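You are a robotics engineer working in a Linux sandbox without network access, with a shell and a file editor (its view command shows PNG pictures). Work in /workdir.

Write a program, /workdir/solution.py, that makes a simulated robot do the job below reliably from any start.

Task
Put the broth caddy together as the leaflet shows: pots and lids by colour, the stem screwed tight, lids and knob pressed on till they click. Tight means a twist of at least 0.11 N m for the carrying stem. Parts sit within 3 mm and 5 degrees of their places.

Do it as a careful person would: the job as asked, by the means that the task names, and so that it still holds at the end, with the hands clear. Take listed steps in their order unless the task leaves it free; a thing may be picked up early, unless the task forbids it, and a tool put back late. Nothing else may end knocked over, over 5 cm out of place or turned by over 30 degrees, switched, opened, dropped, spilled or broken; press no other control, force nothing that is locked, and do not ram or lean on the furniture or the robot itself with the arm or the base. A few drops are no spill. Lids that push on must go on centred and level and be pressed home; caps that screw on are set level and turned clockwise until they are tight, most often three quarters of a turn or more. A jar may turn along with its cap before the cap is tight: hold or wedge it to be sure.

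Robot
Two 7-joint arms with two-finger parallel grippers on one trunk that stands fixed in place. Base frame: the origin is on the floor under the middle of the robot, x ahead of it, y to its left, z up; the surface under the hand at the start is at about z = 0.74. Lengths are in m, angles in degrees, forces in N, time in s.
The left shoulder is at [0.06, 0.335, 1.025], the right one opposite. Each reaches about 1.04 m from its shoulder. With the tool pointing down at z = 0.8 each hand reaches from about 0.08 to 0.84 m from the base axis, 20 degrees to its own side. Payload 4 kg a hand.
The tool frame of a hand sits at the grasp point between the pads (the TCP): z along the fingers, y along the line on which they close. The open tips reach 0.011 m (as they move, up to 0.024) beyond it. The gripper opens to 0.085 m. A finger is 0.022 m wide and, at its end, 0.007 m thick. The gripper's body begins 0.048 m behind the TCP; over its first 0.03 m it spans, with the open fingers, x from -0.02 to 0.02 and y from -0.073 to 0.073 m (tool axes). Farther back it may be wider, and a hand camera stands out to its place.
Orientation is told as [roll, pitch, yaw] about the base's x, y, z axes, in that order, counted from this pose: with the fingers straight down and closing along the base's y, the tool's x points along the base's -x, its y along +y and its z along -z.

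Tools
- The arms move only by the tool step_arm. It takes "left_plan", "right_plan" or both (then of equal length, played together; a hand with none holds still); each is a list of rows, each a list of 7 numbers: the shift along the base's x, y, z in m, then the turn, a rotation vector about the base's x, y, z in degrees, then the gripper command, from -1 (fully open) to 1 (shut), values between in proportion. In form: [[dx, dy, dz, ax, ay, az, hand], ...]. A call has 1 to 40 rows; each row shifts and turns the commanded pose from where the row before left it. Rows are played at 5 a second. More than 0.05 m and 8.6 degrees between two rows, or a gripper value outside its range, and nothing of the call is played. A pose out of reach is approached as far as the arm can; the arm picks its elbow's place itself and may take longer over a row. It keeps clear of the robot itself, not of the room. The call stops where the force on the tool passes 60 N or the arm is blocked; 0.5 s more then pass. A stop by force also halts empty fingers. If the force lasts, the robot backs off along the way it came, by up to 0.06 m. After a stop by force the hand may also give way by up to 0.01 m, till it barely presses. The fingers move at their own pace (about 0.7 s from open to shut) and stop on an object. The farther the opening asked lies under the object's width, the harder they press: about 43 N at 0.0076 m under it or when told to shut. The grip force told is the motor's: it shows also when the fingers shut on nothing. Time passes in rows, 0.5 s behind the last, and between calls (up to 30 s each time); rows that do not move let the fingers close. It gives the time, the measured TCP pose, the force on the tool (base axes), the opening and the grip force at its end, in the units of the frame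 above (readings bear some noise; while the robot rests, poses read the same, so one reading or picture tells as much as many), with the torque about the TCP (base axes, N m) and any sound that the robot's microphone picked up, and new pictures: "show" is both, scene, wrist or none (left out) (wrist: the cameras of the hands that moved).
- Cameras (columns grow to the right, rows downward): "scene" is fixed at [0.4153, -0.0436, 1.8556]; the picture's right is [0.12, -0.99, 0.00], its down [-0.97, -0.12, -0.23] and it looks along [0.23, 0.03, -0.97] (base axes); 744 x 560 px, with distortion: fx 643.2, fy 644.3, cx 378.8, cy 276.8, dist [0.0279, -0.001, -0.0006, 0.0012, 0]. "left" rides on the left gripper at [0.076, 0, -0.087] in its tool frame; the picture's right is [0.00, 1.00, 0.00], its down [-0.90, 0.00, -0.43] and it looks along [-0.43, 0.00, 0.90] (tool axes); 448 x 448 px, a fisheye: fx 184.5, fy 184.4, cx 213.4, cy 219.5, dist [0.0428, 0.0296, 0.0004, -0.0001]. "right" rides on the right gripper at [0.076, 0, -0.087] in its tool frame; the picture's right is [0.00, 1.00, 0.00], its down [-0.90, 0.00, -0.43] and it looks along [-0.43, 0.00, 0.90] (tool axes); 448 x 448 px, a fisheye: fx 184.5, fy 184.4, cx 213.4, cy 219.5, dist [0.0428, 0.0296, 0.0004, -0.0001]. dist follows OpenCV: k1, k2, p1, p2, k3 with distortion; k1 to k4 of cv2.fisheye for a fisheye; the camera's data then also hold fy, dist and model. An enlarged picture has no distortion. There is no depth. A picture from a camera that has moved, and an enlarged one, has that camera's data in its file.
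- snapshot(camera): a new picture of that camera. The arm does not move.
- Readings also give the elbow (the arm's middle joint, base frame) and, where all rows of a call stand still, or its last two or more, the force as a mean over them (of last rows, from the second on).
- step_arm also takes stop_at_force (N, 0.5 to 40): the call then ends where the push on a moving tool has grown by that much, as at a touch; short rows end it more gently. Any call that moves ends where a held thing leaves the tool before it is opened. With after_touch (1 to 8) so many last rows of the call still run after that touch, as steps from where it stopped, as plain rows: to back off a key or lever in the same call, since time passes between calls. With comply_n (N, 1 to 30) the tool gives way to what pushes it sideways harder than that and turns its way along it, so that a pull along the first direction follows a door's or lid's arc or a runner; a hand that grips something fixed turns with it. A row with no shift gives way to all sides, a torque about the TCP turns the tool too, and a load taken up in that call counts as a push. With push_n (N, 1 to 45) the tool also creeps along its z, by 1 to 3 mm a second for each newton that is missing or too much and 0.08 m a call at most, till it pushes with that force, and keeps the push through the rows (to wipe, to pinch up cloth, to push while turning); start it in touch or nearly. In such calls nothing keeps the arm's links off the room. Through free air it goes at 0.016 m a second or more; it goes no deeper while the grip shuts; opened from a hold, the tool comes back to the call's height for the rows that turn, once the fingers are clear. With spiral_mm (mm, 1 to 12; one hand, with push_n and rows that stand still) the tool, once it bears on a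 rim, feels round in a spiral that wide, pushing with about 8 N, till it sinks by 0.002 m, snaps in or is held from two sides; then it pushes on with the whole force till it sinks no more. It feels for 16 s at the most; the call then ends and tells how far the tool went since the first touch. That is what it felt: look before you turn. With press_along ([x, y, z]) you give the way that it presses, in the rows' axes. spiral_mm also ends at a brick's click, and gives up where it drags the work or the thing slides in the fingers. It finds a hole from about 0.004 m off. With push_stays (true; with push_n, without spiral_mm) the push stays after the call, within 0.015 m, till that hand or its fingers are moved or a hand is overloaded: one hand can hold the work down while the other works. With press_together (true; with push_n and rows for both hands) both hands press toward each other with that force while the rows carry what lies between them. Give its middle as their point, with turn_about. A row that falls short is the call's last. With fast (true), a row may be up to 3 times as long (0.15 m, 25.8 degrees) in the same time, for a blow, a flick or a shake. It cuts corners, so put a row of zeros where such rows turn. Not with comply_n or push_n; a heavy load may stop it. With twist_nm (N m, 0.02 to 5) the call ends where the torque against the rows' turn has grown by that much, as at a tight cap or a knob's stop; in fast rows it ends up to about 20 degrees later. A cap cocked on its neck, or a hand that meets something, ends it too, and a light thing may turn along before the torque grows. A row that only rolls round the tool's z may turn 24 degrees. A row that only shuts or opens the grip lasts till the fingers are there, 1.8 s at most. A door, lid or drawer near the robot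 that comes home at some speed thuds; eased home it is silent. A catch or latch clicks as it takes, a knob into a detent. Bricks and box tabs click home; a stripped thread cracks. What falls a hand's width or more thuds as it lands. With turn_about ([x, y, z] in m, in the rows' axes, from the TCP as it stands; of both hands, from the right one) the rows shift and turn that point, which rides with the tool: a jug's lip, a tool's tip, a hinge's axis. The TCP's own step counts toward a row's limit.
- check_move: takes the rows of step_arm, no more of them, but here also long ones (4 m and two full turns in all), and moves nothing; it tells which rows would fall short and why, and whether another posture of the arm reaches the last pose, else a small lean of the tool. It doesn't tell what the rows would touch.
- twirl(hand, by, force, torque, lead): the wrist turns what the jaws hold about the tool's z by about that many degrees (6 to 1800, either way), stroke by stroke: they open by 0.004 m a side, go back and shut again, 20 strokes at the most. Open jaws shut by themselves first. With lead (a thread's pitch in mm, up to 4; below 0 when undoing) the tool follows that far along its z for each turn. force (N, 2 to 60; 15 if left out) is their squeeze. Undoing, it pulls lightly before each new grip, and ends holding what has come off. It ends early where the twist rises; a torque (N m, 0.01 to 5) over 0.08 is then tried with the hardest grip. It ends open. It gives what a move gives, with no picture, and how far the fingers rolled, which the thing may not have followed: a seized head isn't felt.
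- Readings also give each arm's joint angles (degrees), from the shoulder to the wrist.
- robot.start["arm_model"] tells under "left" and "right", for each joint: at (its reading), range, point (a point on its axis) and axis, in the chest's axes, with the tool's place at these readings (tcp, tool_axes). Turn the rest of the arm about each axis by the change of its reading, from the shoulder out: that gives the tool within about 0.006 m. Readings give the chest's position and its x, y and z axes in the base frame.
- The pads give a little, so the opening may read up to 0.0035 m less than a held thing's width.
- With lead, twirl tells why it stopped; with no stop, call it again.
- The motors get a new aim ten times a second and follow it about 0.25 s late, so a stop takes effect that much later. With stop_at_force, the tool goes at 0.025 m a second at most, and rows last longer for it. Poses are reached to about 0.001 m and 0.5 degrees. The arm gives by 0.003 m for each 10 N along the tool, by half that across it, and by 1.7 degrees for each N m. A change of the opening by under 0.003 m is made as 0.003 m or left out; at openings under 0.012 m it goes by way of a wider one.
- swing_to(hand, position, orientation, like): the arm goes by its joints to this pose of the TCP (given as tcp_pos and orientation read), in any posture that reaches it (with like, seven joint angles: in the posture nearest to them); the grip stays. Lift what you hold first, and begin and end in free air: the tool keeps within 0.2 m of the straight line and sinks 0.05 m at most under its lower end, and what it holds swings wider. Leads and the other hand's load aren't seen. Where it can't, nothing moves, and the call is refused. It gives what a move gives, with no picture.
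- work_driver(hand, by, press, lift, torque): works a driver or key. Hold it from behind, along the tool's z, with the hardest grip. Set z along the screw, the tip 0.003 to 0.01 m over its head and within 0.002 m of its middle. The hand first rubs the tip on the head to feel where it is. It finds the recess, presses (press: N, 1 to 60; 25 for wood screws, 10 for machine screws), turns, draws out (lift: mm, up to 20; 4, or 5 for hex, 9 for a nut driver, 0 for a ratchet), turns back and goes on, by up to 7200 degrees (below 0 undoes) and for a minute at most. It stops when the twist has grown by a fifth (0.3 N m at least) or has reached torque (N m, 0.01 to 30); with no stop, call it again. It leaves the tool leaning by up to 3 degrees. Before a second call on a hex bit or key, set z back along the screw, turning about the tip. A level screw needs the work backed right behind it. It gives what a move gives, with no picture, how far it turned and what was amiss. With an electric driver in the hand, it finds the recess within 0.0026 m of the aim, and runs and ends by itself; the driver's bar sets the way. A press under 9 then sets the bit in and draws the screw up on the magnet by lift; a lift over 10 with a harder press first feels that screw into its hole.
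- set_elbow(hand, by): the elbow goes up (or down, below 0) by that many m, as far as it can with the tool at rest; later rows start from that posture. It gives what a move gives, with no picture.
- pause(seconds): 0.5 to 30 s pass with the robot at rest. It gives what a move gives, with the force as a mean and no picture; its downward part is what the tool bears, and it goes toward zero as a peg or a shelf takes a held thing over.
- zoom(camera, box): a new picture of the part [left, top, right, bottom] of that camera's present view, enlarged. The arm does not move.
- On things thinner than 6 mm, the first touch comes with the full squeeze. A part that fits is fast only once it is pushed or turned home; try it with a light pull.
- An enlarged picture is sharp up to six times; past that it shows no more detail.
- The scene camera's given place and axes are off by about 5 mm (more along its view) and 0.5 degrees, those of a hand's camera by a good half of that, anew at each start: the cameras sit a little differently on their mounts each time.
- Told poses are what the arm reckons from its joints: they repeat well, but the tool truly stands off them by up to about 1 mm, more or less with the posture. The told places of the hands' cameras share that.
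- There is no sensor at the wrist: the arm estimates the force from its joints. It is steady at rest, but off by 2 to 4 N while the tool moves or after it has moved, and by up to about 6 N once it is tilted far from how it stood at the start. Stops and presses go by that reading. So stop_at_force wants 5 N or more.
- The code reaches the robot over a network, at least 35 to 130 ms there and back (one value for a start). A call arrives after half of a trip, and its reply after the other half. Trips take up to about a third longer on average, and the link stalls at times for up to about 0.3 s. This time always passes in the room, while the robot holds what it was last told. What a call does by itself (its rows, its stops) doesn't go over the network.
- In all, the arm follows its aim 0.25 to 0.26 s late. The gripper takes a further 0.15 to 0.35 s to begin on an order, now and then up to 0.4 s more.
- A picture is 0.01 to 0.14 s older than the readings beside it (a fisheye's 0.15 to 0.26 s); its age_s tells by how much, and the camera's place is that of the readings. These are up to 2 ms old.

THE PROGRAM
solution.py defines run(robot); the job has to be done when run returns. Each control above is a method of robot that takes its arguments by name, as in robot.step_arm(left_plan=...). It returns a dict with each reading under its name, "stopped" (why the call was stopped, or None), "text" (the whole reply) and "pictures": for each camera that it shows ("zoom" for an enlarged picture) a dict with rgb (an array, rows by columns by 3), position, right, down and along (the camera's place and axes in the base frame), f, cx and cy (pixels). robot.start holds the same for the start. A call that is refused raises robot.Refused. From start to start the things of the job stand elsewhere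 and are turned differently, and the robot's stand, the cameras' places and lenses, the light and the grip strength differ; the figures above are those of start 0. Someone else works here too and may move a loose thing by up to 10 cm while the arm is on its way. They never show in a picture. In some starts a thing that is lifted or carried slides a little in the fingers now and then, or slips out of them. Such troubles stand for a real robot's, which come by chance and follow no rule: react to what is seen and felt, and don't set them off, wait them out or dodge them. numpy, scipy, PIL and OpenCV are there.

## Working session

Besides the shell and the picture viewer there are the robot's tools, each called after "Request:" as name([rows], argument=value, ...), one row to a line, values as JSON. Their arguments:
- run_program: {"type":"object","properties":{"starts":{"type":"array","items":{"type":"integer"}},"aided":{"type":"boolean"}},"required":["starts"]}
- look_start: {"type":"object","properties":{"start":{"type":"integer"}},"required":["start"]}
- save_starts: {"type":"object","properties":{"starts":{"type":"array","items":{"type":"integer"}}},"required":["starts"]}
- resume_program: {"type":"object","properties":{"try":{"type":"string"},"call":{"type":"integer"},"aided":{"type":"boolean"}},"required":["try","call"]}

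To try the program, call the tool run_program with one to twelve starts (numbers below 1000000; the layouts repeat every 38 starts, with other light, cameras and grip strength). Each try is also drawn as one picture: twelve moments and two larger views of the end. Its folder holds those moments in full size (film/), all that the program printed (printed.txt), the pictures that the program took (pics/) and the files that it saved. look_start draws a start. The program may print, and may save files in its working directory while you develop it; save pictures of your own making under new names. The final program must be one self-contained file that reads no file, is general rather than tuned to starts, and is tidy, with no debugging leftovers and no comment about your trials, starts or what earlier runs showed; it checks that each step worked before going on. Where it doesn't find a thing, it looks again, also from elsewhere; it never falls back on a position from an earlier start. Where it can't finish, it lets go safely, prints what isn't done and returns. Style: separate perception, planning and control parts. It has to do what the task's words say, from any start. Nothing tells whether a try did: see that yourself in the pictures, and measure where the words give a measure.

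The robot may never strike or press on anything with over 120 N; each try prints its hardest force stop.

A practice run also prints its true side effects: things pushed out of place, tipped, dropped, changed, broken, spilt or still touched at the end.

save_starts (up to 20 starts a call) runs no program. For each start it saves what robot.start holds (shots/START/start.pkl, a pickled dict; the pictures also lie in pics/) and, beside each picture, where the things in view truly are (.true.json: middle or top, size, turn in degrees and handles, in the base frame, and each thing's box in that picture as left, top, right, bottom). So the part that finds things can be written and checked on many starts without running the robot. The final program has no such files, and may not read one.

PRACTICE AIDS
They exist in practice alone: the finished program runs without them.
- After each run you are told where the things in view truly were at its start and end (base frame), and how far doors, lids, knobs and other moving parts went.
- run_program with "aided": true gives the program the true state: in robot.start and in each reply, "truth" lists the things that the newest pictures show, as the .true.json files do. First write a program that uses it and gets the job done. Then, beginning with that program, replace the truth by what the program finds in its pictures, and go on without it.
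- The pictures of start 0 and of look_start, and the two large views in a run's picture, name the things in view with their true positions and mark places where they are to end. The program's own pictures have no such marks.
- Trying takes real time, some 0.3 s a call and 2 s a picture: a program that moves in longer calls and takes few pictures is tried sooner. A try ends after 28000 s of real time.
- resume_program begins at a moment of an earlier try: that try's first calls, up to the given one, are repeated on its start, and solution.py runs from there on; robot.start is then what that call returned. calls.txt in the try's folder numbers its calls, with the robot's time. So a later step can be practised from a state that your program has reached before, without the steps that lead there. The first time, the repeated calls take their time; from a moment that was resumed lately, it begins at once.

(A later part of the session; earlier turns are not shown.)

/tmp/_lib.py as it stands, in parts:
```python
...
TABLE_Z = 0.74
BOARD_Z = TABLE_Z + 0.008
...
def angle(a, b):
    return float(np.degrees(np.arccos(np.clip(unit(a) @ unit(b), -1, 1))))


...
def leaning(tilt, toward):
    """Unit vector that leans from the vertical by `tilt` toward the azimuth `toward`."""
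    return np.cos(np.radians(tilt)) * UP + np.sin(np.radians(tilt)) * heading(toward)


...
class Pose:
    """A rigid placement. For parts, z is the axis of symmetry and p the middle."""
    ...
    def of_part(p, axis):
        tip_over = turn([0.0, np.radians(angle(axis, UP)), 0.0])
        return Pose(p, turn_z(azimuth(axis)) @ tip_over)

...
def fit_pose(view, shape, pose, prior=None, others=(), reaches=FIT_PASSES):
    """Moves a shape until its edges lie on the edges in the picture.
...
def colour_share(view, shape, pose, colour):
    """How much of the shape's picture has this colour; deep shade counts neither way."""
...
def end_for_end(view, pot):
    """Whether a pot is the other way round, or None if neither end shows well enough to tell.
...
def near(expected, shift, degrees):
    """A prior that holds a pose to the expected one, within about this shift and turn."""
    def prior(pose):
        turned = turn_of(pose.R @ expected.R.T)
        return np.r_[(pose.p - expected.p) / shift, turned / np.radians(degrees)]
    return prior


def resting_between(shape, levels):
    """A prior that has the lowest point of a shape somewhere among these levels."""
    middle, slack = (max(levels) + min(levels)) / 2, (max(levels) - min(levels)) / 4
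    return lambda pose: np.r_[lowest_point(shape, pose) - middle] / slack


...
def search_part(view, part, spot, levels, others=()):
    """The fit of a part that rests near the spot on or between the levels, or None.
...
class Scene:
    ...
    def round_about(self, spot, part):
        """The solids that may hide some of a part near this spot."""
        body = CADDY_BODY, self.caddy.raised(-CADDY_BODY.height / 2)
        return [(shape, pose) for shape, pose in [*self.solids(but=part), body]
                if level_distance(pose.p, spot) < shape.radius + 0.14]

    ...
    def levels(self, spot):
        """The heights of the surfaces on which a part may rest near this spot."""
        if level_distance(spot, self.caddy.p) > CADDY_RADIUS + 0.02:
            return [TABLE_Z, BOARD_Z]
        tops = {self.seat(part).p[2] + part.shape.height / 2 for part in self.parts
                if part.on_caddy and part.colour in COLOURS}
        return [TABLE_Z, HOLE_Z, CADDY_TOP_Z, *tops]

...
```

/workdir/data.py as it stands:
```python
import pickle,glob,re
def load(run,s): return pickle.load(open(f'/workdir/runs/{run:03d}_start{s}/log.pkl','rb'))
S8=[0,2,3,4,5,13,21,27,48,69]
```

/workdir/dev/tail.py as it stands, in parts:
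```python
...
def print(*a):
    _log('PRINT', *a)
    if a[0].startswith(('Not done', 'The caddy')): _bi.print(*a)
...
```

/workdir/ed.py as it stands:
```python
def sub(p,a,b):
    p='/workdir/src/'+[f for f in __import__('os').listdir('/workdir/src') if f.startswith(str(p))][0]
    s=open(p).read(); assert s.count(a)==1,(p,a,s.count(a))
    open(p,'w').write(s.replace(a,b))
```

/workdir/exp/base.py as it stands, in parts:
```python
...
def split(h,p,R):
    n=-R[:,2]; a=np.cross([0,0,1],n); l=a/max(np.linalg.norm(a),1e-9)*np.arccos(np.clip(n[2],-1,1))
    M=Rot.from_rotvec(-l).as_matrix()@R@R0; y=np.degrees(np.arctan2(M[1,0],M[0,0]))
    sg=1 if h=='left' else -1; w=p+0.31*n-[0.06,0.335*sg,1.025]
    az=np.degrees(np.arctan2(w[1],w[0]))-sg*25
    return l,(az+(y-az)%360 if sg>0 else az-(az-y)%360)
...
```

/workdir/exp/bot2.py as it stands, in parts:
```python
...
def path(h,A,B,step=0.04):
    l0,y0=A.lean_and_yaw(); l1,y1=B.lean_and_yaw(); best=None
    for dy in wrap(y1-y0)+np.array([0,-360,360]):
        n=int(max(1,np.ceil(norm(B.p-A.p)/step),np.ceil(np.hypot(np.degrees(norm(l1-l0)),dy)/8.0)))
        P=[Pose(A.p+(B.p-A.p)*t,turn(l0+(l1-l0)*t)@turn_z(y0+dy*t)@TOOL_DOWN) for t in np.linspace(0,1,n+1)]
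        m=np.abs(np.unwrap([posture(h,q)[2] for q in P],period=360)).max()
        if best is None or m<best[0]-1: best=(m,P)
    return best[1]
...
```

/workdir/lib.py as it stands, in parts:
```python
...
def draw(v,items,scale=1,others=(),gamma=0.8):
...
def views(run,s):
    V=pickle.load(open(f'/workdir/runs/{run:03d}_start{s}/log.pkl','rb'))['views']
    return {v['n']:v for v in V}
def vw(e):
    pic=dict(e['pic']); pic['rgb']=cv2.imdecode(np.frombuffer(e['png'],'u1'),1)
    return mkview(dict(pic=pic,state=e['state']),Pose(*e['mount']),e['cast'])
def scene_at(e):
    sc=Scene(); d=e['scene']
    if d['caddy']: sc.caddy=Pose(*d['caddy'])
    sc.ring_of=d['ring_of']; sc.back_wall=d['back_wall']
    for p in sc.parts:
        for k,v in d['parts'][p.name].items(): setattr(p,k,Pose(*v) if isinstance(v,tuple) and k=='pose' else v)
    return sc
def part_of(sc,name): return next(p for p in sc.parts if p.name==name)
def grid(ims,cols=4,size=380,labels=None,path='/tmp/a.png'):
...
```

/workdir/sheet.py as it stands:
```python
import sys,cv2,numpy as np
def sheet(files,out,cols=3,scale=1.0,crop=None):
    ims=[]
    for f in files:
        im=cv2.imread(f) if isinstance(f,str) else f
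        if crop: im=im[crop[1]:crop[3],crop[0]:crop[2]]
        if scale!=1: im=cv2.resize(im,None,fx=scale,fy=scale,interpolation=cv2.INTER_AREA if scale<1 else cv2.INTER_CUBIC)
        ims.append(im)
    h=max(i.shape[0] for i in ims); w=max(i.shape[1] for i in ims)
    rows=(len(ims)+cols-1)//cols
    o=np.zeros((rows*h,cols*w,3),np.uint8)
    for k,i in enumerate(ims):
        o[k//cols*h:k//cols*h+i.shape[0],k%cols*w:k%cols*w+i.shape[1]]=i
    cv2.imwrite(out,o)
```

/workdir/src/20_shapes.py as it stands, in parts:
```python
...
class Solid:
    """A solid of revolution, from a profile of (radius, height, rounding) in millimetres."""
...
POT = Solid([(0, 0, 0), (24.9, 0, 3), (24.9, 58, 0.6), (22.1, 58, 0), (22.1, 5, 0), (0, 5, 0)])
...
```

```bash
cd /workdir && cat show.py lg.py; cat t_one.py; python - <<'EOF'
import pickle,glob
for s in sorted(glob.glob('/workdir/shots/*/start.pkl'),key=lambda s:int(s.split('/')[-2])):
    d=pickle.load(open(s,'rb'))
    print(s.split('/')[-2], d['left_tcp_pos'], d['left_orientation'], d['left_joint angles'], d['right_tcp_pos'], d['right_joint angles'])
EOF
```

```text
"""show.py run:start:n,n,... ..."""
from lib import *
ims=[];lab=[]
for a in sys.argv[1:]:
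    r,s,ns=a.split(':'); V=views(int(r),int(s))
    for n in ns.split(','):
        e=V[int(n)]; ims.append(draw(vw(e),[])); lab.append(f"{s}:{n} {e['label']}")
grid(ims,min(4,len(ims)),380 if len(ims)>3 else 448,lab)
import sys,re
r,s,a,b=sys.argv[1:5]
for l in open(f'/workdir/runs/{int(r):03d}_start{s}/log.txt'):
    try: n=int(l.split()[0])
    except: print(l.rstrip()); continue
    if int(a)<=n<=int(b):
        l=re.sub(r'STOP\[stopped in row (\d+) \(\w+ hand\): the force on the tool changed by as much as was asked[^\]]*\]',r'TOUCH@\1',l.rstrip())
        l=re.sub(r' cpu [\d.]+','',l); l=re.sub(r' +',' ',l)
        print(l[:int(sys.argv[5]) if len(sys.argv)>5 else 230])
"""t_one.py run:start:name:n,n,... -> draws the new fit and the discount mask"""
from lib import *
import lib,re
from t_plan import tname
class FakeEyes(Eyes):
    def __init__(s,sc,e): s.scene=sc; s.e=e
    def close(s,*a): s.v=vw(s.e); return s.v
ims=[];lab=[]
for a in sys.argv[1:]:
    r,s,name,ns=a.split(':'); V=views(int(r),int(s))
    for n in ns.split(','):
        e=V[int(n)]; sc=scene_at(e); p=part_of(sc,name); v=vw(e); t=e['truth'].get(tname(p))
        l=next(l for l in open(f'/workdir/runs/{int(r):03d}_start{s}/log.txt') if l.split()[0]==n and 'track_part' in l)
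        m=re.search(name+r' \[([^\]]*)\]',l); z=float(m[1].split()[2]) if m else t['centre'][2]
        spot=p.pose.p if p.pose is not None else v.on_level(v.size/2.,z)
        if p.pose is not None and norm(p.pose.p-t['centre'])>.02: p.pose=None
        ey=FakeEyes(sc,e); ey.track_part(e['hand'],p,spot)
        im=draw(ey.v,[(p.shape,p.pose)] if p.pose is not None else [],others=ey.round_about(spot,p))
        im[ey.v.unexplained<.5]=im[ey.v.unexplained<.5]*.7+np.array([60,0,0])
        ims.append(im); lab.append(f"{s}:{n} {None if p.pose is None else np.round((p.pose.p-t['centre'])*1e3)}")
        print(n,p.pose and (p.pose.p,p.pose.tilt),t['centre'],t['tilt'])
grid(ims,min(4,len(ims)),380,lab)
0 [0.439, 0.1358, 1.0519] [0.0, 0.0, 0.0] [-0.7, 20.8, -39.8, 84.9, 13.4, 79.1, 140.2] [0.5277, -0.2325, 0.996] [-19.0, 34.7, -52.8, 82.0, 27.7, 76.9, 144.9]
1 [0.4468, 0.1103, 1.0357] [0.0, 0.0, 0.1] [6.9, 22.9, -33.7, 83.7, 12.9, 77.2, 138.7] [0.402, -0.2236, 1.0922] [-38.0, 18.4, -74.0, 89.7, 17.8, 85.2, 143.3]
2 [0.4341, 0.1532, 1.0768] [-0.1, -0.1, 0.1] [-8.4, 20.1, -48.1, 83.3, 14.9, 83.1, 140.3] [0.4662, -0.2793, 1.0194] [-40.5, 39.1, -83.6, 91.9, 39.1, 84.5, 134.2]
3 [0.5031, 0.2073, 1.0407] [0.0, 0.0, 0.1] [-7.3, 25.2, -35.5, 80.0, 14.6, 79.3, 151.6] [0.4944, -0.2254, 1.0037] [-21.6, 31.1, -56.2, 87.2, 26.3, 75.7, 142.7]
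4 [0.4481, 0.1032, 1.0834] [-0.1, 0.0, 0.1] [14.9, 20.7, -23.0, 75.9, 7.9, 85.0, 142.7] [0.455, -0.298, 1.0731] [-45.0, 33.0, -83.9, 86.5, 32.8, 89.6, 142.0]
5 [0.5244, 0.1425, 1.0155] [0.1, -0.1, 0.0] [-1.7, 33.5, -42.1, 74.8, 22.2, 79.8, 140.6] [0.491, -0.2322, 1.0517] [-26.5, 32.1, -66.8, 81.6, 29.5, 85.2, 140.8]
6 [0.5331, 0.107, 0.9978] [0.0, 0.0, 0.1] [8.4, 34.6, -30.5, 72.2, 17.2, 77.6, 141.9] [0.4645, -0.2817, 1.0938] [-38.9, 29.1, -75.6, 81.2, 28.2, 91.0, 145.5]
7 [0.5129, 0.2943, 0.995] [-0.1, -0.1, 0.0] [-33.6, 37.0, -65.8, 86.8, 34.1, 78.2, 145.2] [0.519, -0.1601, 1.0292] [-3.7, 31.3, -41.5, 75.3, 20.4, 80.9, 143.3]
8 [0.5256, 0.1385, 1.0286] [0.0, 0.0, 0.1] [1.6, 32.1, -36.8, 72.4, 18.8, 81.4, 143.0] [0.4911, -0.2332, 1.0536] [-26.6, 32.1, -66.9, 81.3, 29.4, 85.5, 140.8]
9 [0.4489, 0.0969, 1.0547] [0.1, 0.1, 0.0] [18.3, 21.4, -18.7, 79.6, 6.9, 80.3, 143.1] [0.4837, -0.2479, 1.0565] [-28.6, 29.0, -63.9, 82.9, 25.9, 84.0, 144.9]
10 [0.4375, 0.1408, 1.0624] [0.0, 0.0, 0.0] [8.6, 17.5, -24.6, 84.3, 7.3, 79.8, 146.5] [0.5266, -0.2401, 0.9969] [-20.3, 34.5, -53.4, 82.4, 27.7, 77.0, 145.6]
11 [0.4821, 0.2532, 1.0268] [0.0, -0.1, 0.1] [-5.7, 19.2, -22.1, 88.4, 7.5, 73.8, 162.5] [0.4342, -0.1521, 1.0827] [-4.3, 18.6, -41.7, 82.3, 12.3, 83.8, 142.7]
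12 [0.5262, 0.135, 0.9988] [0.0, -0.2, 0.0] [2.5, 33.0, -35.1, 76.2, 18.9, 76.3, 142.4] [0.4269, -0.1704, 1.0578] [-10.4, 18.0, -45.6, 88.6, 12.9, 78.8, 143.7]
13 [0.5062, 0.1969, 0.9866] [0.0, 0.0, 0.1] [-10.5, 30.4, -43.1, 85.8, 21.3, 72.2, 144.8] [0.4908, -0.235, 1.0487] [-26.8, 32.0, -66.3, 82.1, 29.1, 84.5, 141.1]
14 [0.4401, 0.1337, 1.0787] [-0.2, -0.1, 0.0] [-2.5, 21.1, -43.7, 80.5, 14.4, 83.9, 139.3] [0.4688, -0.2753, 1.005] [-39.4, 40.5, -82.9, 93.2, 40.5, 82.9, 132.7]
15 [0.5152, 0.1728, 1.0074] [0.0, 0.0, 0.0] [-5.1, 30.7, -40.0, 79.9, 19.7, 76.4, 144.5] [0.4684, -0.2761, 1.0563] [-38.8, 32.9, -77.7, 86.3, 32.1, 86.5, 141.1]
16 [0.494, 0.2237, 0.9875] [-0.1, 0.1, 0.2] [-11.2, 26.4, -37.0, 89.3, 16.3, 69.9, 151.2] [0.4824, -0.2506, 1.0473] [-32.1, 33.6, -73.0, 84.4, 32.1, 85.3, 139.4]
17 [0.4941, 0.2265, 1.0361] [0.0, 0.0, 0.1] [-13.4, 24.6, -40.6, 83.3, 16.1, 78.0, 151.9] [0.4749, -0.2648, 1.0689] [-35.8, 32.5, -76.4, 83.1, 31.5, 88.5, 141.1]
18 [0.4451, 0.1142, 1.0872] [0.1, 0.0, -0.1] [12.7, 19.7, -24.4, 76.8, 8.1, 85.3, 143.6] [0.5014, -0.21, 1.0045] [-19.5, 33.2, -57.7, 85.1, 28.3, 77.3, 139.8]
19 [0.5179, 0.1651, 0.9843] [0.1, 0.0, 0.1] [-5.1, 33.1, -41.9, 81.6, 22.4, 73.7, 141.5] [0.4604, -0.2892, 1.0555] [-43.0, 35.2, -83.9, 88.2, 35.0, 87.9, 139.0]
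20 [0.4376, 0.1383, 1.0912] [0.1, 0.1, 0.0] [7.1, 17.6, -27.8, 79.3, 8.2, 85.2, 145.5] [0.4273, -0.1702, 1.0601] [-10.2, 17.9, -45.5, 88.2, 12.9, 79.3, 143.6]
21 [0.4421, 0.1273, 1.044] [0.0, 0.0, 0.1] [7.5, 20.1, -28.9, 85.0, 9.8, 77.4, 142.9] [0.4863, -0.2433, 0.9894] [-26.8, 32.5, -61.1, 91.2, 29.3, 73.9, 141.2]
22 [0.4217, 0.1831, 1.0776] [0.0, 0.0, 0.0] [-1.9, 13.3, -30.5, 87.5, 6.8, 81.0, 151.0] [0.4211, -0.1848, 1.078] [-15.6, 16.5, -49.7, 87.3, 12.6, 81.9, 145.3]
23 [0.4337, 0.1538, 1.0828] [0.0, -0.1, 0.1] [-1.0, 17.3, -36.1, 82.6, 10.2, 83.4, 144.9] [0.4752, -0.2633, 1.0092] [-27.9, 26.5, -55.0, 91.4, 22.3, 73.9, 149.4]
24 [0.4494, 0.0977, 1.067] [0.0, -0.1, 0.1] [14.6, 21.7, -24.3, 77.7, 8.8, 82.4, 141.4] [0.4699, -0.2739, 1.0253] [-37.6, 32.9, -73.9, 90.5, 32.0, 80.8, 141.0]
25 [0.5135, 0.1777, 1.0254] [-0.1, 0.0, 0.0] [-3.0, 28.2, -34.9, 78.4, 16.0, 78.2, 148.1] [0.448, -0.3077, 1.0505] [-48.0, 36.8, -88.8, 91.2, 36.9, 88.3, 138.3]
26 [0.508, 0.1924, 1.0397] [0.0, 0.0, 0.0] [-6.0, 26.9, -36.9, 78.3, 16.0, 80.0, 149.3] [0.5334, -0.2577, 0.9957] [-22.5, 35.3, -54.1, 81.8, 28.7, 77.3, 147.2]
27 [0.516, 0.1713, 1.0173] [-0.1, -0.1, 0.0] [-2.6, 29.3, -35.7, 78.6, 17.0, 77.4, 146.7] [0.5029, -0.2068, 1.0424] [-17.2, 30.4, -54.8, 79.6, 24.6, 82.4, 143.1]
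28 [0.4444, 0.1159, 1.0358] [0.0, 0.0, -0.1] [6.0, 22.3, -33.7, 84.6, 12.4, 76.9, 139.5] [0.4763, -0.2599, 1.0607] [-35.0, 34.1, -77.3, 83.7, 33.1, 88.3, 139.1]
29 [0.448, 0.1027, 1.0546] [0.0, 0.0, 0.0] [14.0, 21.5, -24.2, 80.3, 8.7, 80.1, 141.8] [0.4728, -0.2683, 1.0177] [-37.7, 38.9, -81.3, 90.7, 38.6, 83.9, 134.1]
30 [0.4857, 0.2425, 1.0737] [0.0, 0.0, 0.0] [-5.0, 18.8, -23.7, 80.3, 7.6, 82.4, 161.5] [0.5206, -0.1557, 0.9934] [-0.7, 31.7, -35.7, 79.6, 18.6, 74.5, 144.2]
31 [0.4815, 0.2521, 1.0387] [0.0, 0.0, 0.0] [-5.4, 18.8, -21.9, 86.7, 7.1, 75.8, 162.9] [0.4924, -0.2314, 0.9904] [-24.0, 32.7, -59.2, 89.6, 28.9, 74.2, 140.7]
32 [0.5197, 0.2498, 1.046] [0.0, 0.0, -0.1] [-24.3, 33.6, -60.9, 77.4, 29.1, 85.3, 145.6] [0.4905, -0.2348, 1.0502] [-26.8, 31.8, -66.4, 82.0, 29.1, 84.7, 141.1]
33 [0.5286, 0.1265, 1.0285] [0.0, 0.0, 0.1] [1.5, 34.1, -40.7, 70.6, 21.6, 82.7, 140.2] [0.493, -0.2296, 1.0604] [-26.0, 32.4, -67.5, 79.8, 29.8, 86.9, 140.3]
34 [0.5133, 0.1766, 1.0226] [0.1, 0.0, 0.0] [-4.9, 29.3, -38.9, 78.6, 18.4, 78.4, 145.9] [0.4949, -0.2264, 1.0369] [-25.1, 33.2, -65.8, 82.7, 30.3, 83.2, 139.4]
35 [0.4498, 0.0932, 1.0754] [0.0, 0.1, 0.0] [17.0, 21.6, -21.5, 75.8, 7.8, 84.1, 142.0] [0.5153, -0.3568, 1.0317] [31.0, 26.7, 54.0, 84.4, -21.7, 79.9, -156.1]
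36 [0.4424, 0.124, 1.091] [0.0, -0.1, -0.1] [3.1, 20.6, -37.4, 77.3, 12.4, 86.1, 140.5] [0.4109, -0.2064, 1.0826] [-32.4, 21.2, -72.6, 89.1, 20.4, 84.6, 139.0]
37 [0.4319, 0.1569, 1.0551] [0.0, -0.1, -0.1] [-2.2, 17.8, -36.8, 87.4, 10.8, 78.4, 144.6] [0.4755, -0.2635, 1.0676] [-35.3, 32.6, -76.0, 83.1, 31.6, 88.3, 140.9]
```

```bash
cd /workdir && python show.py 15:30:149,153,159,165,168,170,173,177; cat lib.py
```

```text
import glob,pickle,time,sys
_src=''.join(open(f).read() for f in sorted(glob.glob('/workdir/src/*.py')))
open('/tmp/_lib.py','w').write(_src)
exec(compile(_src,'/tmp/_lib.py','exec'))
from data import *
from sheet import sheet
np.set_printoptions(precision=4,suppress=True,linewidth=170)
def tool_of(st,h): return Pose(st[h+'_tcp_pos'],Rotation.from_euler('xyz',st[h+'_orientation'],degrees=True).as_matrix()@TOOL_DOWN)
def mkview(e,mount=None,cast=None):
    st=e['state']
    return View(e['pic'],mount or Pose([0,0,0]),[(tool_of(st,h),hand_boxes(st[h+'_width'])) for h in('left','right')],np.ones(3) if cast is None else cast)
def draw(v,items,scale=1,others=(),gamma=0.8):
    im=(255*(v.rgb[...,::-1]/255)**gamma).astype('u1').copy()
    im=cv2.resize(im,None,fx=scale,fy=scale,interpolation=cv2.INTER_CUBIC)
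    for shape,pose in items:
        e,_=v.outline(shape,pose,others)
        if not len(e): continue
        for p,w in zip((v.project(e.points)+.5)*scale-.5,e.weights):
            x,y=np.round(p).astype(int); im[y:y+2,x:x+2]=(255,255,0) if w==1 else (255,0,255)
    return im

def views(run,s):
    V=pickle.load(open(f'/workdir/runs/{run:03d}_start{s}/log.pkl','rb'))['views']
    return {v['n']:v for v in V}
def vw(e):
    pic=dict(e['pic']); pic['rgb']=cv2.imdecode(np.frombuffer(e['png'],'u1'),1)
    return mkview(dict(pic=pic,state=e['state']),Pose(*e['mount']),e['cast'])
def scene_at(e):
    sc=Scene(); d=e['scene']
    if d['caddy']: sc.caddy=Pose(*d['caddy'])
    sc.ring_of=d['ring_of']; sc.back_wall=d['back_wall']
    for p in sc.parts:
        for k,v in d['parts'][p.name].items(): setattr(p,k,Pose(*v) if isinstance(v,tuple) and k=='pose' else v)
    return sc
def part_of(sc,name): return next(p for p in sc.parts if p.name==name)
def grid(ims,cols=4,size=380,labels=None,path='/tmp/a.png'):
    out=[]
    for i,im in enumerate(ims):
        k=size/max(im.shape[:2]); im=cv2.resize(im,None,fx=k,fy=k,interpolation=cv2.INTER_AREA if k<1 else cv2.INTER_CUBIC)
        t=np.zeros((size,size,3),'u1'); t[:im.shape[0],:im.shape[1]]=im[:size,:size]
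        if labels: cv2.putText(t,str(labels[i]),(4,16),0,.5,(0,0,0),3); cv2.putText(t,str(labels[i]),(4,16),0,.5,(0,255,255),1)
        out.append(t)
    while len(out)%cols: out.append(np.zeros_like(out[0]))
    cv2.imwrite(path,np.vstack([np.hstack(out[i:i+cols]) for i in range(0,len(out),cols)]))
```

View /tmp/a.png

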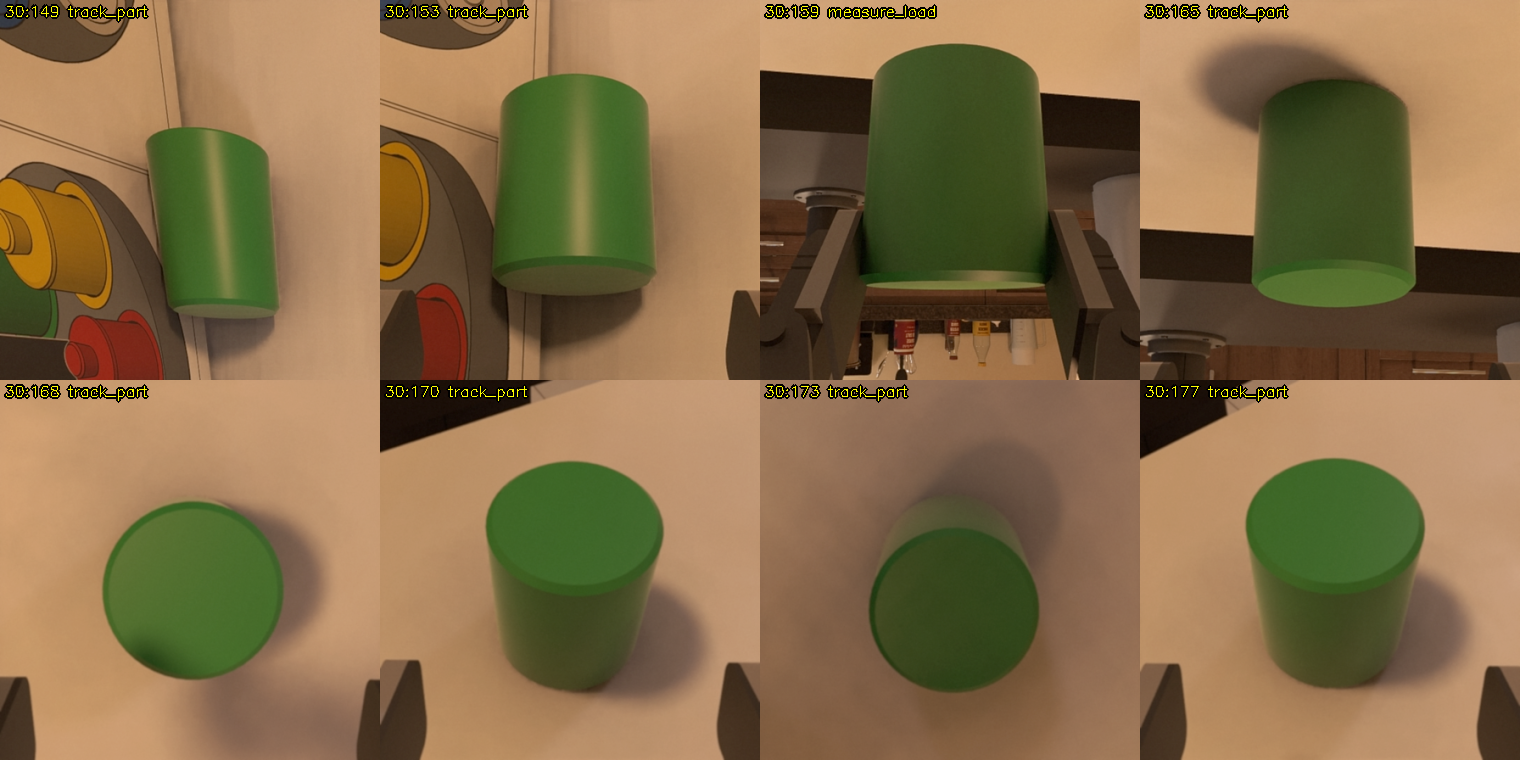

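```bash
cd /workdir && sed -i 's/others=ey.round_about(spot,p)/others=sc.round_about(spot,p)/' t_one.py && cat > /tmp/t.py <<'EOF'
import sys; sys.path.insert(0,'/workdir')
from lib import *
V=views(15,30)
ims=[]
for n in (170,177):
    e=V[n]; sc=scene_at(e); p=part_of(sc,'green pot'); v=vw(e)
    print(p.astray,p.pose.p,p.pose.tilt,p.mirages)
    others=sc.round_about(p.pose.p,p)
    f=fit_pose(v,POT,p.pose,resting_between(POT,[TABLE_Z,BOARD_Z]),others)
    print(f.pose.p,f.pose.tilt,f.support,f.evidence,f.visible,end_for_end(v,f.pose),colour_share(v,POT,f.pose,'green'))
    ims.append(draw(v,[(POT,f.pose)]))
    f=search_part(v,p,p.pose.p,sc.levels(p.pose.p),others)
    print(f and (f.pose.p,f.pose.tilt,f.support))
    if f: ims.append(draw(v,[(POT,f.pose)]))
grid(ims,4,448)
EOF
python /tmp/t.py
```

```text
False [ 0.3699 -0.0802  0.7703] 178.85299390325932 [array([ 0.3705, -0.0807,  0.7692]), array([ 0.6639, -0.1655,  0.7791]), array([ 0.3211, -0.0994,  0.774 ])]
[ 0.3705 -0.081   0.7704] 178.53693638266756 0.7546376905021878 91.54728289152507 1.0 False 0.7981000542640686
None
True [ 0.3705 -0.0807  0.7692] 179.98066323305383 [array([ 0.3705, -0.0807,  0.7692]), array([ 0.6639, -0.1655,  0.7791]), array([ 0.3211, -0.0994,  0.774 ])]
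[ 0.3707 -0.0811  0.7703] 178.55176637964072 0.7377149160803557 86.43278822051853 1.0 False 0.7887560725212097
None
```

View /tmp/a.png

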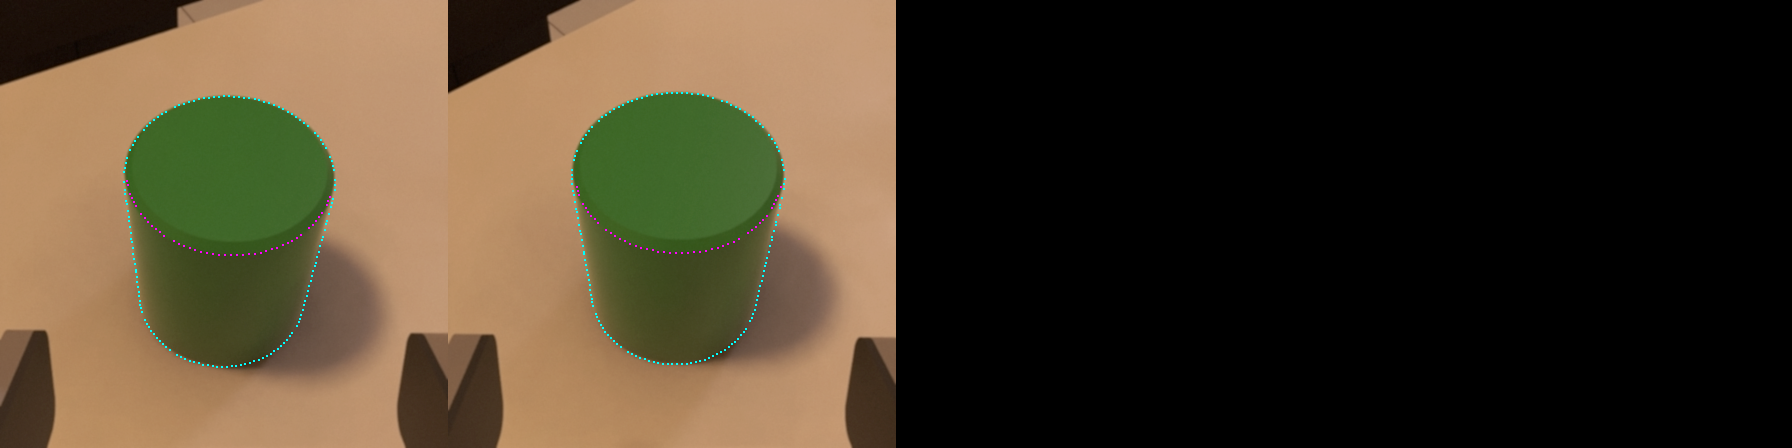

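```bash
cd /workdir && cat > /tmp/t.py <<'EOF'
import sys; sys.path.insert(0,'/workdir')
from lib import *
V=views(15,30)
cases=[]
for n,p,a in ((149,[.8336,.0135,.766],[0,-1,0]),(153,[.834,.0125,.766],[0,-1,0]),(159,[.3684,-.0807,.8295],[0.04,0,-1]),(165,[.3706,-.08,.77],[0,0,-1]),(168,[.3706,-.08,.77],[0,0,-1]),(170,[.3706,-.08,.77],[0,0,-1]),(173,[.3706,-.08,.77],[0,0,-1]),(177,[.3706,-.08,.77],[0,0,-1])):
    cases.append((vw(V[n]),Pose.of_part(p,np.array(a,float))))
best=None
for r0 in (21.9,22.4,22.9,23.4):
  for h in (1.5,2,2.5,3):
    S=Solid([(0,0,0),(r0,0,0),(24.9,h,0),(24.9,58,0.6),(22.1,58,0),(22.1,5,0),(0,5,0)])
    fs=[fit_pose(v,S,p,near(p,.003,5)) for v,p in cases]
    print(r0,h,np.round([f.support for f in fs],2),np.round(np.mean([f.support for f in fs]),3))
    m=np.mean([f.support for f in fs])
    if best is None or m>best[0]: best=(m,S,fs)
fs=[fit_pose(v,POT,p,near(p,.003,5)) for v,p in cases]; print('old',np.round([f.support for f in fs],2))
grid([draw(v,[(best[1],f.pose)]) for (v,p),f in zip(cases,best[2])],4,448)
for f in best[2]: print(f.pose.p,f.pose.tilt)
EOF
python /tmp/t.py
```

```text
21.9 1.5 [0.89 0.89 0.87 0.89 0.8  0.76 0.77 0.75] 0.827
21.9 2 [0.89 0.89 0.8  0.87 0.8  0.74 0.77 0.74] 0.813
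21.9 2.5 [0.85 0.85 0.81 0.84 0.8  0.74 0.77 0.74] 0.799
21.9 3 [0.84 0.83 0.92 0.82 0.8  0.74 0.77 0.74] 0.808
22.4 1.5 [0.91 0.9  0.87 0.89 0.81 0.78 0.79 0.79] 0.844
22.4 2 [0.9  0.91 0.8  0.9  0.82 0.79 0.79 0.78] 0.838
22.4 2.5 [0.87 0.87 0.83 0.86 0.85 0.77 0.79 0.77] 0.825
22.4 3 [0.85 0.86 0.84 0.85 0.87 0.76 0.8  0.76] 0.824
22.9 1.5 [0.88 0.9  0.87 0.89 0.95 0.84 0.86 0.84] 0.878
22.9 2 [0.89 0.93 0.81 0.91 0.96 0.85 0.87 0.86] 0.886
22.9 2.5 [0.86 0.91 0.79 0.88 0.97 0.84 0.87 0.84] 0.869
22.9 3 [0.84 0.88 0.83 0.86 0.97 0.77 0.86 0.78] 0.848
23.4 1.5 [0.88 0.89 0.87 0.87 0.89 0.81 0.81 0.8 ] 0.853
23.4 2 [0.89 0.92 0.83 0.9  0.87 0.8  0.81 0.83] 0.857
23.4 2.5 [0.87 0.9  0.8  0.9  0.86 0.81 0.82 0.83] 0.847
23.4 3 [0.84 0.88 0.83 0.85 0.83 0.78 0.84 0.79] 0.832
old [0.85 0.88 0.95 0.86 0.94 0.79 0.82 0.79]
[0.8344 0.0131 0.7638] 90.07558652061819
[0.8343 0.0123 0.7644] 90.26600663650177
[ 0.3691 -0.0806  0.8303] 177.84693615779528
[ 0.3691 -0.08    0.7691] 179.80624103903435
[ 0.3709 -0.0809  0.769 ] 177.9114559579093
[ 0.3696 -0.0803  0.7694] 179.75394076105528
[ 0.3705 -0.0806  0.769 ] 179.76102414331362
[ 0.37   -0.0803  0.7694] 179.7250398602794
```

View /tmp/a.png

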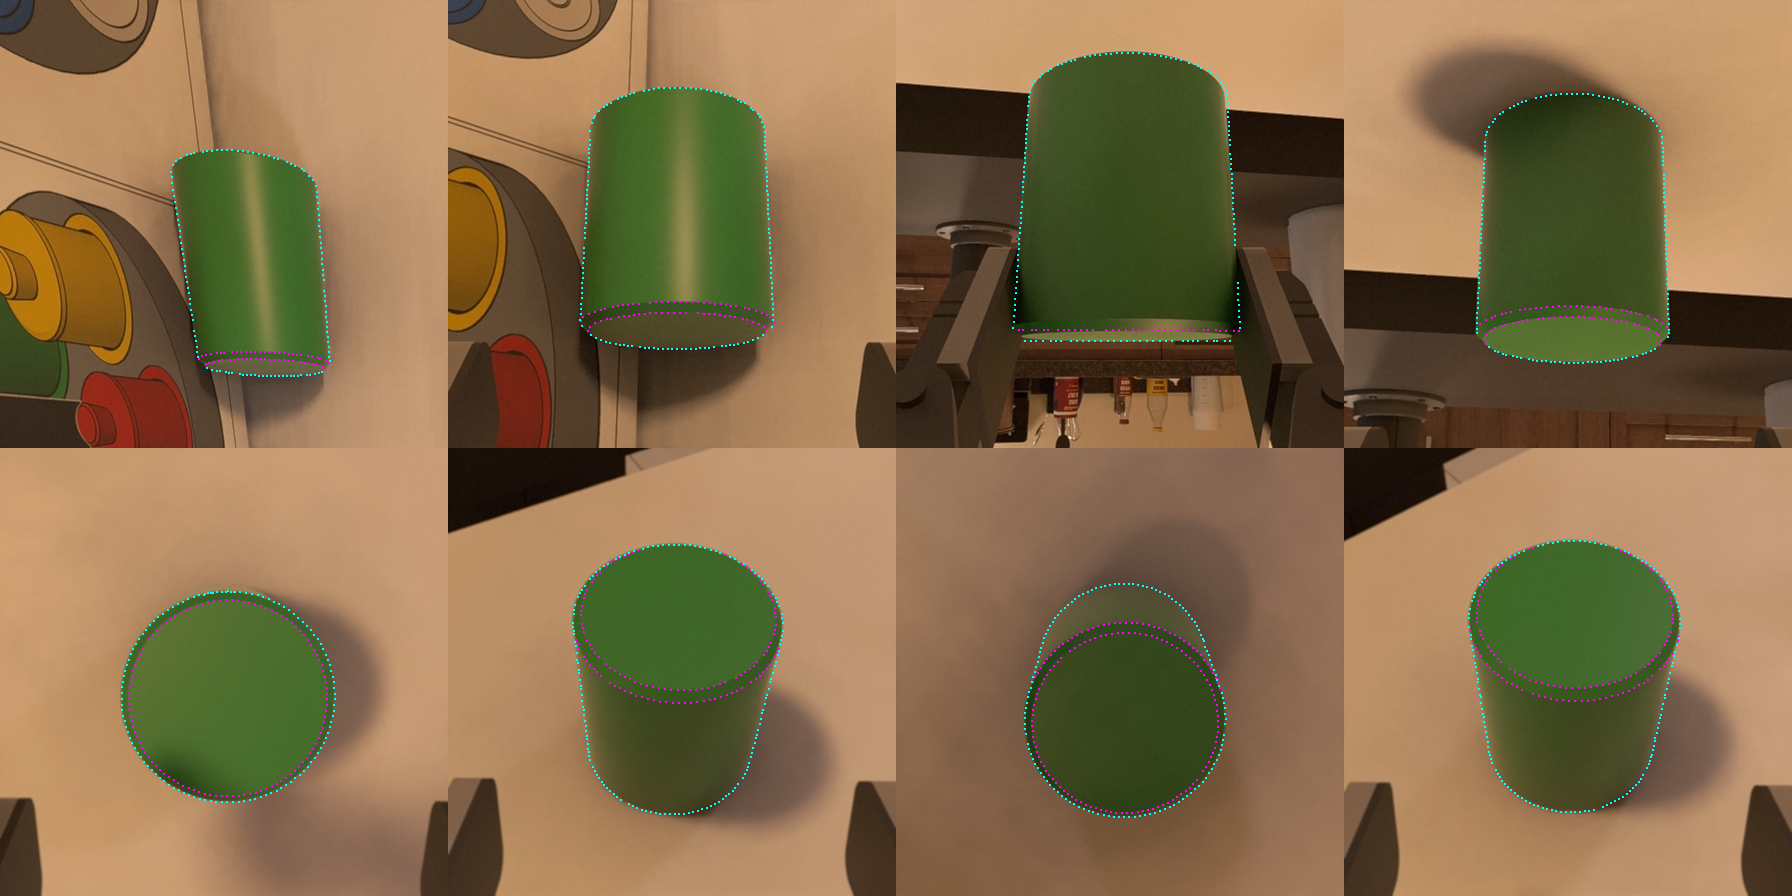

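```bash
cd /workdir && python - <<'EOF'
from ed import sub
sub(20,'''POT = Solid([(0, 0, 0), (24.9, 0, 3), (24.9, 58, 0.6), (22.1, 58, 0), (22.1, 5, 0), (0, 5, 0)])
''','''POT = Solid([(0, 0, 0), (22.9, 0, 0), (24.9, 2, 0), (24.9, 58, 0.6), (22.1, 58, 0), (22.1, 5, 0),
             (0, 5, 0)])
''')
EOF
cat > t_ends.py <<'EOF'
from lib import *
import re,os
from t_plan import tname
cases=[]
for d in sorted(glob.glob('/workdir/runs/0*_start*')):
    if not os.path.exists(d+'/log.pkl') or not os.path.exists(d+'/log.txt'): continue
    r,s=int(d.split('/')[-1][:3]),int(d.split('start')[1])
    hits=[]
    for l in open(d+'/log.txt'):
        m=re.search(r'< track_part (\w+ pot) \[([^\]]*)\] tilt ([\d.]+)@(-?\d+) ERR \[([^\]]*)\] truetilt (\d+)',l)
        if m and int(m[6])>40 and np.abs(np.array(m[5].split(),float)).max()<5: hits.append((int(l.split()[0]),m))
    if not hits: continue
    try: V=views(r,s)
    except Exception as e: continue
    for n,m in hits:
        if n not in V or 'mount' not in V[n]: continue
        cases.append((r,s,n,m[1],np.array(m[2].split(),float),leaning(float(m[3]),float(m[4])),int(m[6]),V[n]))
pickle.dump(cases,open('/tmp/ends.pkl','wb')); print(len(cases))
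EOF
python t_ends.py; cat > /tmp/t.py <<'EOF'
import sys; sys.path.insert(0,'/workdir')
from lib import *
cases=pickle.load(open('/tmp/ends.pkl','rb'))
ims=[];lab=[];out=[]
for i,(r,s,n,name,p,a,tt,e) in enumerate(cases):
    v=vw(e); pr=resting_between(POT,[TABLE_Z,BOARD_Z]) if p[2]<.785 else None
    a=a*np.sign((v.camera.p-p)@a)   # mouth toward camera
    fs=[max((fit_pose(v,POT,Pose.of_part(p+sl*a,w*a),pr) for sl in(-.003,0,.003)),key=lambda f:f.evidence) for w in(1,-1)]
    end=p+a*.029; ang=angle(v.camera.p-end,a)
    ee=end_for_end(v,fs[0].pose)
    print(i,r,s,n,name,'tt',tt,'ang %.0f'%ang,'mouth ev %.0f sup %.2f | bottom ev %.0f sup %.2f'%(fs[0].evidence,fs[0].support,fs[1].evidence,fs[1].support),'e4e says', {None:None,True:'bottom',False:'mouth'}[ee])
    ims.append(draw(v,[])); lab.append(f"{i} {ang:.0f} {'M' if fs[0].evidence>fs[1].evidence else 'B'}")
grid(ims,10,190,lab)
EOF
python /tmp/t.py
```

```text
69
0 10 32 205 red pot tt 90 ang 86 mouth ev 170 sup 0.87 | bottom ev 144 sup 0.88 e4e says None
1 10 32 207 red pot tt 90 ang 66 mouth ev 128 sup 0.78 | bottom ev 167 sup 0.92 e4e says bottom
2 10 32 219 red pot tt 180 ang 57 mouth ev 100 sup 0.73 | bottom ev 168 sup 0.91 e4e says bottom
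3 10 32 287 red pot tt 180 ang 26 mouth ev 36 sup 0.56 | bottom ev 180 sup 0.91 e4e says bottom
4 12 9 135 blue pot tt 90 ang 95 mouth ev 153 sup 0.98 | bottom ev 120 sup 0.90 e4e says None
5 12 9 137 blue pot tt 90 ang 65 mouth ev 195 sup 0.92 | bottom ev 104 sup 0.76 e4e says mouth
6 12 9 200 red pot tt 91 ang 68 mouth ev 123 sup 0.79 | bottom ev 165 sup 0.96 e4e says bottom
7 12 9 203 red pot tt 91 ang 65 mouth ev 191 sup 0.92 | bottom ev 120 sup 0.81 e4e says mouth
8 13 20 171 blue pot tt 98 ang 95 mouth ev 116 sup 0.88 | bottom ev 124 sup 0.89 e4e says None
9 13 20 173 blue pot tt 98 ang 95 mouth ev 117 sup 0.87 | bottom ev 126 sup 0.88 e4e says None
10 13 20 176 blue pot tt 98 ang 86 mouth ev 172 sup 0.87 | bottom ev 115 sup 0.83 e4e says None
11 13 20 187 blue pot tt 180 ang 81 mouth ev 110 sup 0.73 | bottom ev 166 sup 0.93 e4e says None
12 13 20 190 blue pot tt 180 ang 34 mouth ev 131 sup 0.77 | bottom ev 181 sup 0.90 e4e says bottom
13 13 20 192 blue pot tt 180 ang 38 mouth ev 107 sup 0.71 | bottom ev 169 sup 0.89 e4e says bottom
14 13 20 204 blue pot tt 90 ang 40 mouth ev 152 sup 0.80 | bottom ev 197 sup 0.94 e4e says bottom
15 13 20 206 blue pot tt 90 ang 64 mouth ev 194 sup 0.93 | bottom ev 120 sup 0.80 e4e says mouth
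16 13 20 246 green pot tt 90 ang 85 mouth ev 87 sup 0.69 | bottom ev 135 sup 0.88 e4e says None
17 13 20 248 green pot tt 90 ang 85 mouth ev 90 sup 0.70 | bottom ev 62 sup 0.67 e4e says None
18 13 20 252 green pot tt 90 ang 65 mouth ev 119 sup 0.77 | bottom ev 174 sup 0.94 e4e says bottom
19 13 20 264 green pot tt 90 ang 90 mouth ev 165 sup 0.90 | bottom ev 144 sup 0.97 e4e says None
20 13 20 266 green pot tt 90 ang 28 mouth ev 166 sup 0.83 | bottom ev 205 sup 0.96 e4e says bottom
21 13 20 268 green pot tt 90 ang 64 mouth ev 193 sup 0.92 | bottom ev 115 sup 0.79 e4e says mouth
22 13 20 311 yellow pot tt 72 ang 95 mouth ev 96 sup 0.86 | bottom ev 125 sup 0.96 e4e says None
23 13 20 315 yellow pot tt 72 ang 50 mouth ev 207 sup 0.94 | bottom ev 154 sup 0.87 e4e says mouth
24 13 22 211 white pot tt 97 ang 77 mouth ev 128 sup 0.79 | bottom ev 122 sup 0.85 e4e says None
25 13 22 213 white pot tt 97 ang 77 mouth ev 130 sup 0.80 | bottom ev 120 sup 0.85 e4e says None
26 13 22 217 white pot tt 97 ang 35 mouth ev 127 sup 0.76 | bottom ev 186 sup 0.90 e4e says bottom
27 13 22 220 white pot tt 97 ang 94 mouth ev 137 sup 0.93 | bottom ev 107 sup 0.85 e4e says None
28 13 22 232 white pot tt 90 ang 90 mouth ev 145 sup 0.81 | bottom ev 56 sup 0.64 e4e says None
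29 13 22 235 white pot tt 90 ang 22 mouth ev 150 sup 0.78 | bottom ev 66 sup 0.62 e4e says mouth
30 13 22 356 green pot tt 90 ang 86 mouth ev 139 sup 0.84 | bottom ev 89 sup 0.78 e4e says None
31 13 22 358 green pot tt 90 ang 86 mouth ev 136 sup 0.83 | bottom ev 86 sup 0.77 e4e says None
32 13 22 361 green pot tt 90 ang 84 mouth ev 183 sup 0.89 | bottom ev 98 sup 0.76 e4e says None
33 13 22 372 green pot tt 90 ang 76 mouth ev 190 sup 0.90 | bottom ev 83 sup 0.70 e4e says None
34 13 22 375 green pot tt 90 ang 21 mouth ev 212 sup 0.92 | bottom ev 148 sup 0.86 e4e says mouth
35 13 22 451 red pot tt 82 ang 73 mouth ev 123 sup 0.77 | bottom ev 149 sup 0.90 e4e says None
36 13 22 454 red pot tt 82 ang 87 mouth ev 119 sup 0.81 | bottom ev 73 sup 0.68 e4e says None
37 13 22 457 red pot tt 82 ang 63 mouth ev 134 sup 0.81 | bottom ev 178 sup 0.97 e4e says bottom
38 13 22 460 red pot tt 82 ang 86 mouth ev 138 sup 0.79 | bottom ev 155 sup 0.90 e4e says None
39 13 22 463 red pot tt 82 ang 69 mouth ev 142 sup 0.81 | bottom ev 178 sup 0.96 e4e says None
40 13 22 466 red pot tt 82 ang 85 mouth ev 136 sup 0.79 | bottom ev 153 sup 0.89 e4e says None
41 13 22 469 red pot tt 82 ang 70 mouth ev 139 sup 0.81 | bottom ev 181 sup 0.97 e4e says None
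42 13 22 472 red pot tt 82 ang 90 mouth ev 105 sup 0.73 | bottom ev 142 sup 0.87 e4e says None
43 13 22 483 red pot tt 90 ang 91 mouth ev 161 sup 0.87 | bottom ev 153 sup 0.97 e4e says None
44 13 22 486 red pot tt 90 ang 21 mouth ev 214 sup 0.92 | bottom ev 145 sup 0.86 e4e says mouth
45 13 23 365 yellow pot tt 65 ang 66 mouth ev 156 sup 0.85 | bottom ev 73 sup 0.69 e4e says mouth
46 13 23 367 yellow pot tt 65 ang 66 mouth ev 149 sup 0.84 | bottom ev 74 sup 0.70 e4e says mouth
47 13 23 370 yellow pot tt 65 ang 10 mouth ev 149 sup 0.80 | bottom ev 115 sup 0.81 e4e says mouth
48 13 23 410 red pot tt 52 ang 51 mouth ev 182 sup 0.88 | bottom ev 135 sup 0.83 e4e says mouth
49 13 23 412 red pot tt 52 ang 51 mouth ev 188 sup 0.90 | bottom ev 136 sup 0.84 e4e says mouth
50 13 23 415 red pot tt 52 ang 85 mouth ev 193 sup 0.91 | bottom ev 119 sup 0.82 e4e says None
51 13 23 418 red pot tt 52 ang 34 mouth ev 209 sup 0.92 | bottom ev 165 sup 0.88 e4e says mouth
52 13 23 421 red pot tt 52 ang 86 mouth ev 187 sup 0.89 | bottom ev 108 sup 0.79 e4e says None
53 13 23 424 red pot tt 52 ang 34 mouth ev 219 sup 0.93 | bottom ev 165 sup 0.88 e4e says mouth
54 13 23 427 red pot tt 52 ang 85 mouth ev 189 sup 0.90 | bottom ev 119 sup 0.81 e4e says None
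55 13 23 430 red pot tt 52 ang 34 mouth ev 214 sup 0.92 | bottom ev 165 sup 0.88 e4e says mouth
56 13 24 148 white pot tt 50 ang 72 mouth ev 184 sup 0.86 | bottom ev 134 sup 0.82 e4e says None
57 13 24 150 white pot tt 50 ang 72 mouth ev 176 sup 0.86 | bottom ev 127 sup 0.82 e4e says None
58 13 24 153 white pot tt 50 ang 72 mouth ev 160 sup 0.84 | bottom ev 57 sup 0.64 e4e says None
59 13 24 198 blue pot tt 90 ang 57 mouth ev 186 sup 0.92 | bottom ev 116 sup 0.81 e4e says mouth
60 13 24 203 blue pot tt 90 ang 33 mouth ev 214 sup 0.92 | bottom ev 171 sup 0.89 e4e says mouth
61 13 24 315 red pot tt 90 ang 62 mouth ev 123 sup 0.80 | bottom ev 151 sup 0.94 e4e says bottom
62 13 24 317 red pot tt 90 ang 67 mouth ev 120 sup 0.80 | bottom ev 147 sup 0.94 e4e says bottom
63 13 24 319 red pot tt 90 ang 60 mouth ev 207 sup 0.94 | bottom ev 138 sup 0.85 e4e says mouth
64 15 30 149 green pot tt 90 ang 83 mouth ev 98 sup 0.75 | bottom ev 77 sup 0.77 e4e says None
65 15 30 153 green pot tt 90 ang 79 mouth ev 122 sup 0.76 | bottom ev 163 sup 0.92 e4e says None
66 15 30 165 green pot tt 177 ang 75 mouth ev 113 sup 0.74 | bottom ev 166 sup 0.92 e4e says None
67 15 30 168 green pot tt 177 ang 11 mouth ev 5 sup 0.50 | bottom ev 153 sup 0.87 e4e says bottom
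68 15 30 173 green pot tt 177 ang 17 mouth ev -5 sup 0.47 | bottom ev 161 sup 0.87 e4e says bottom
```

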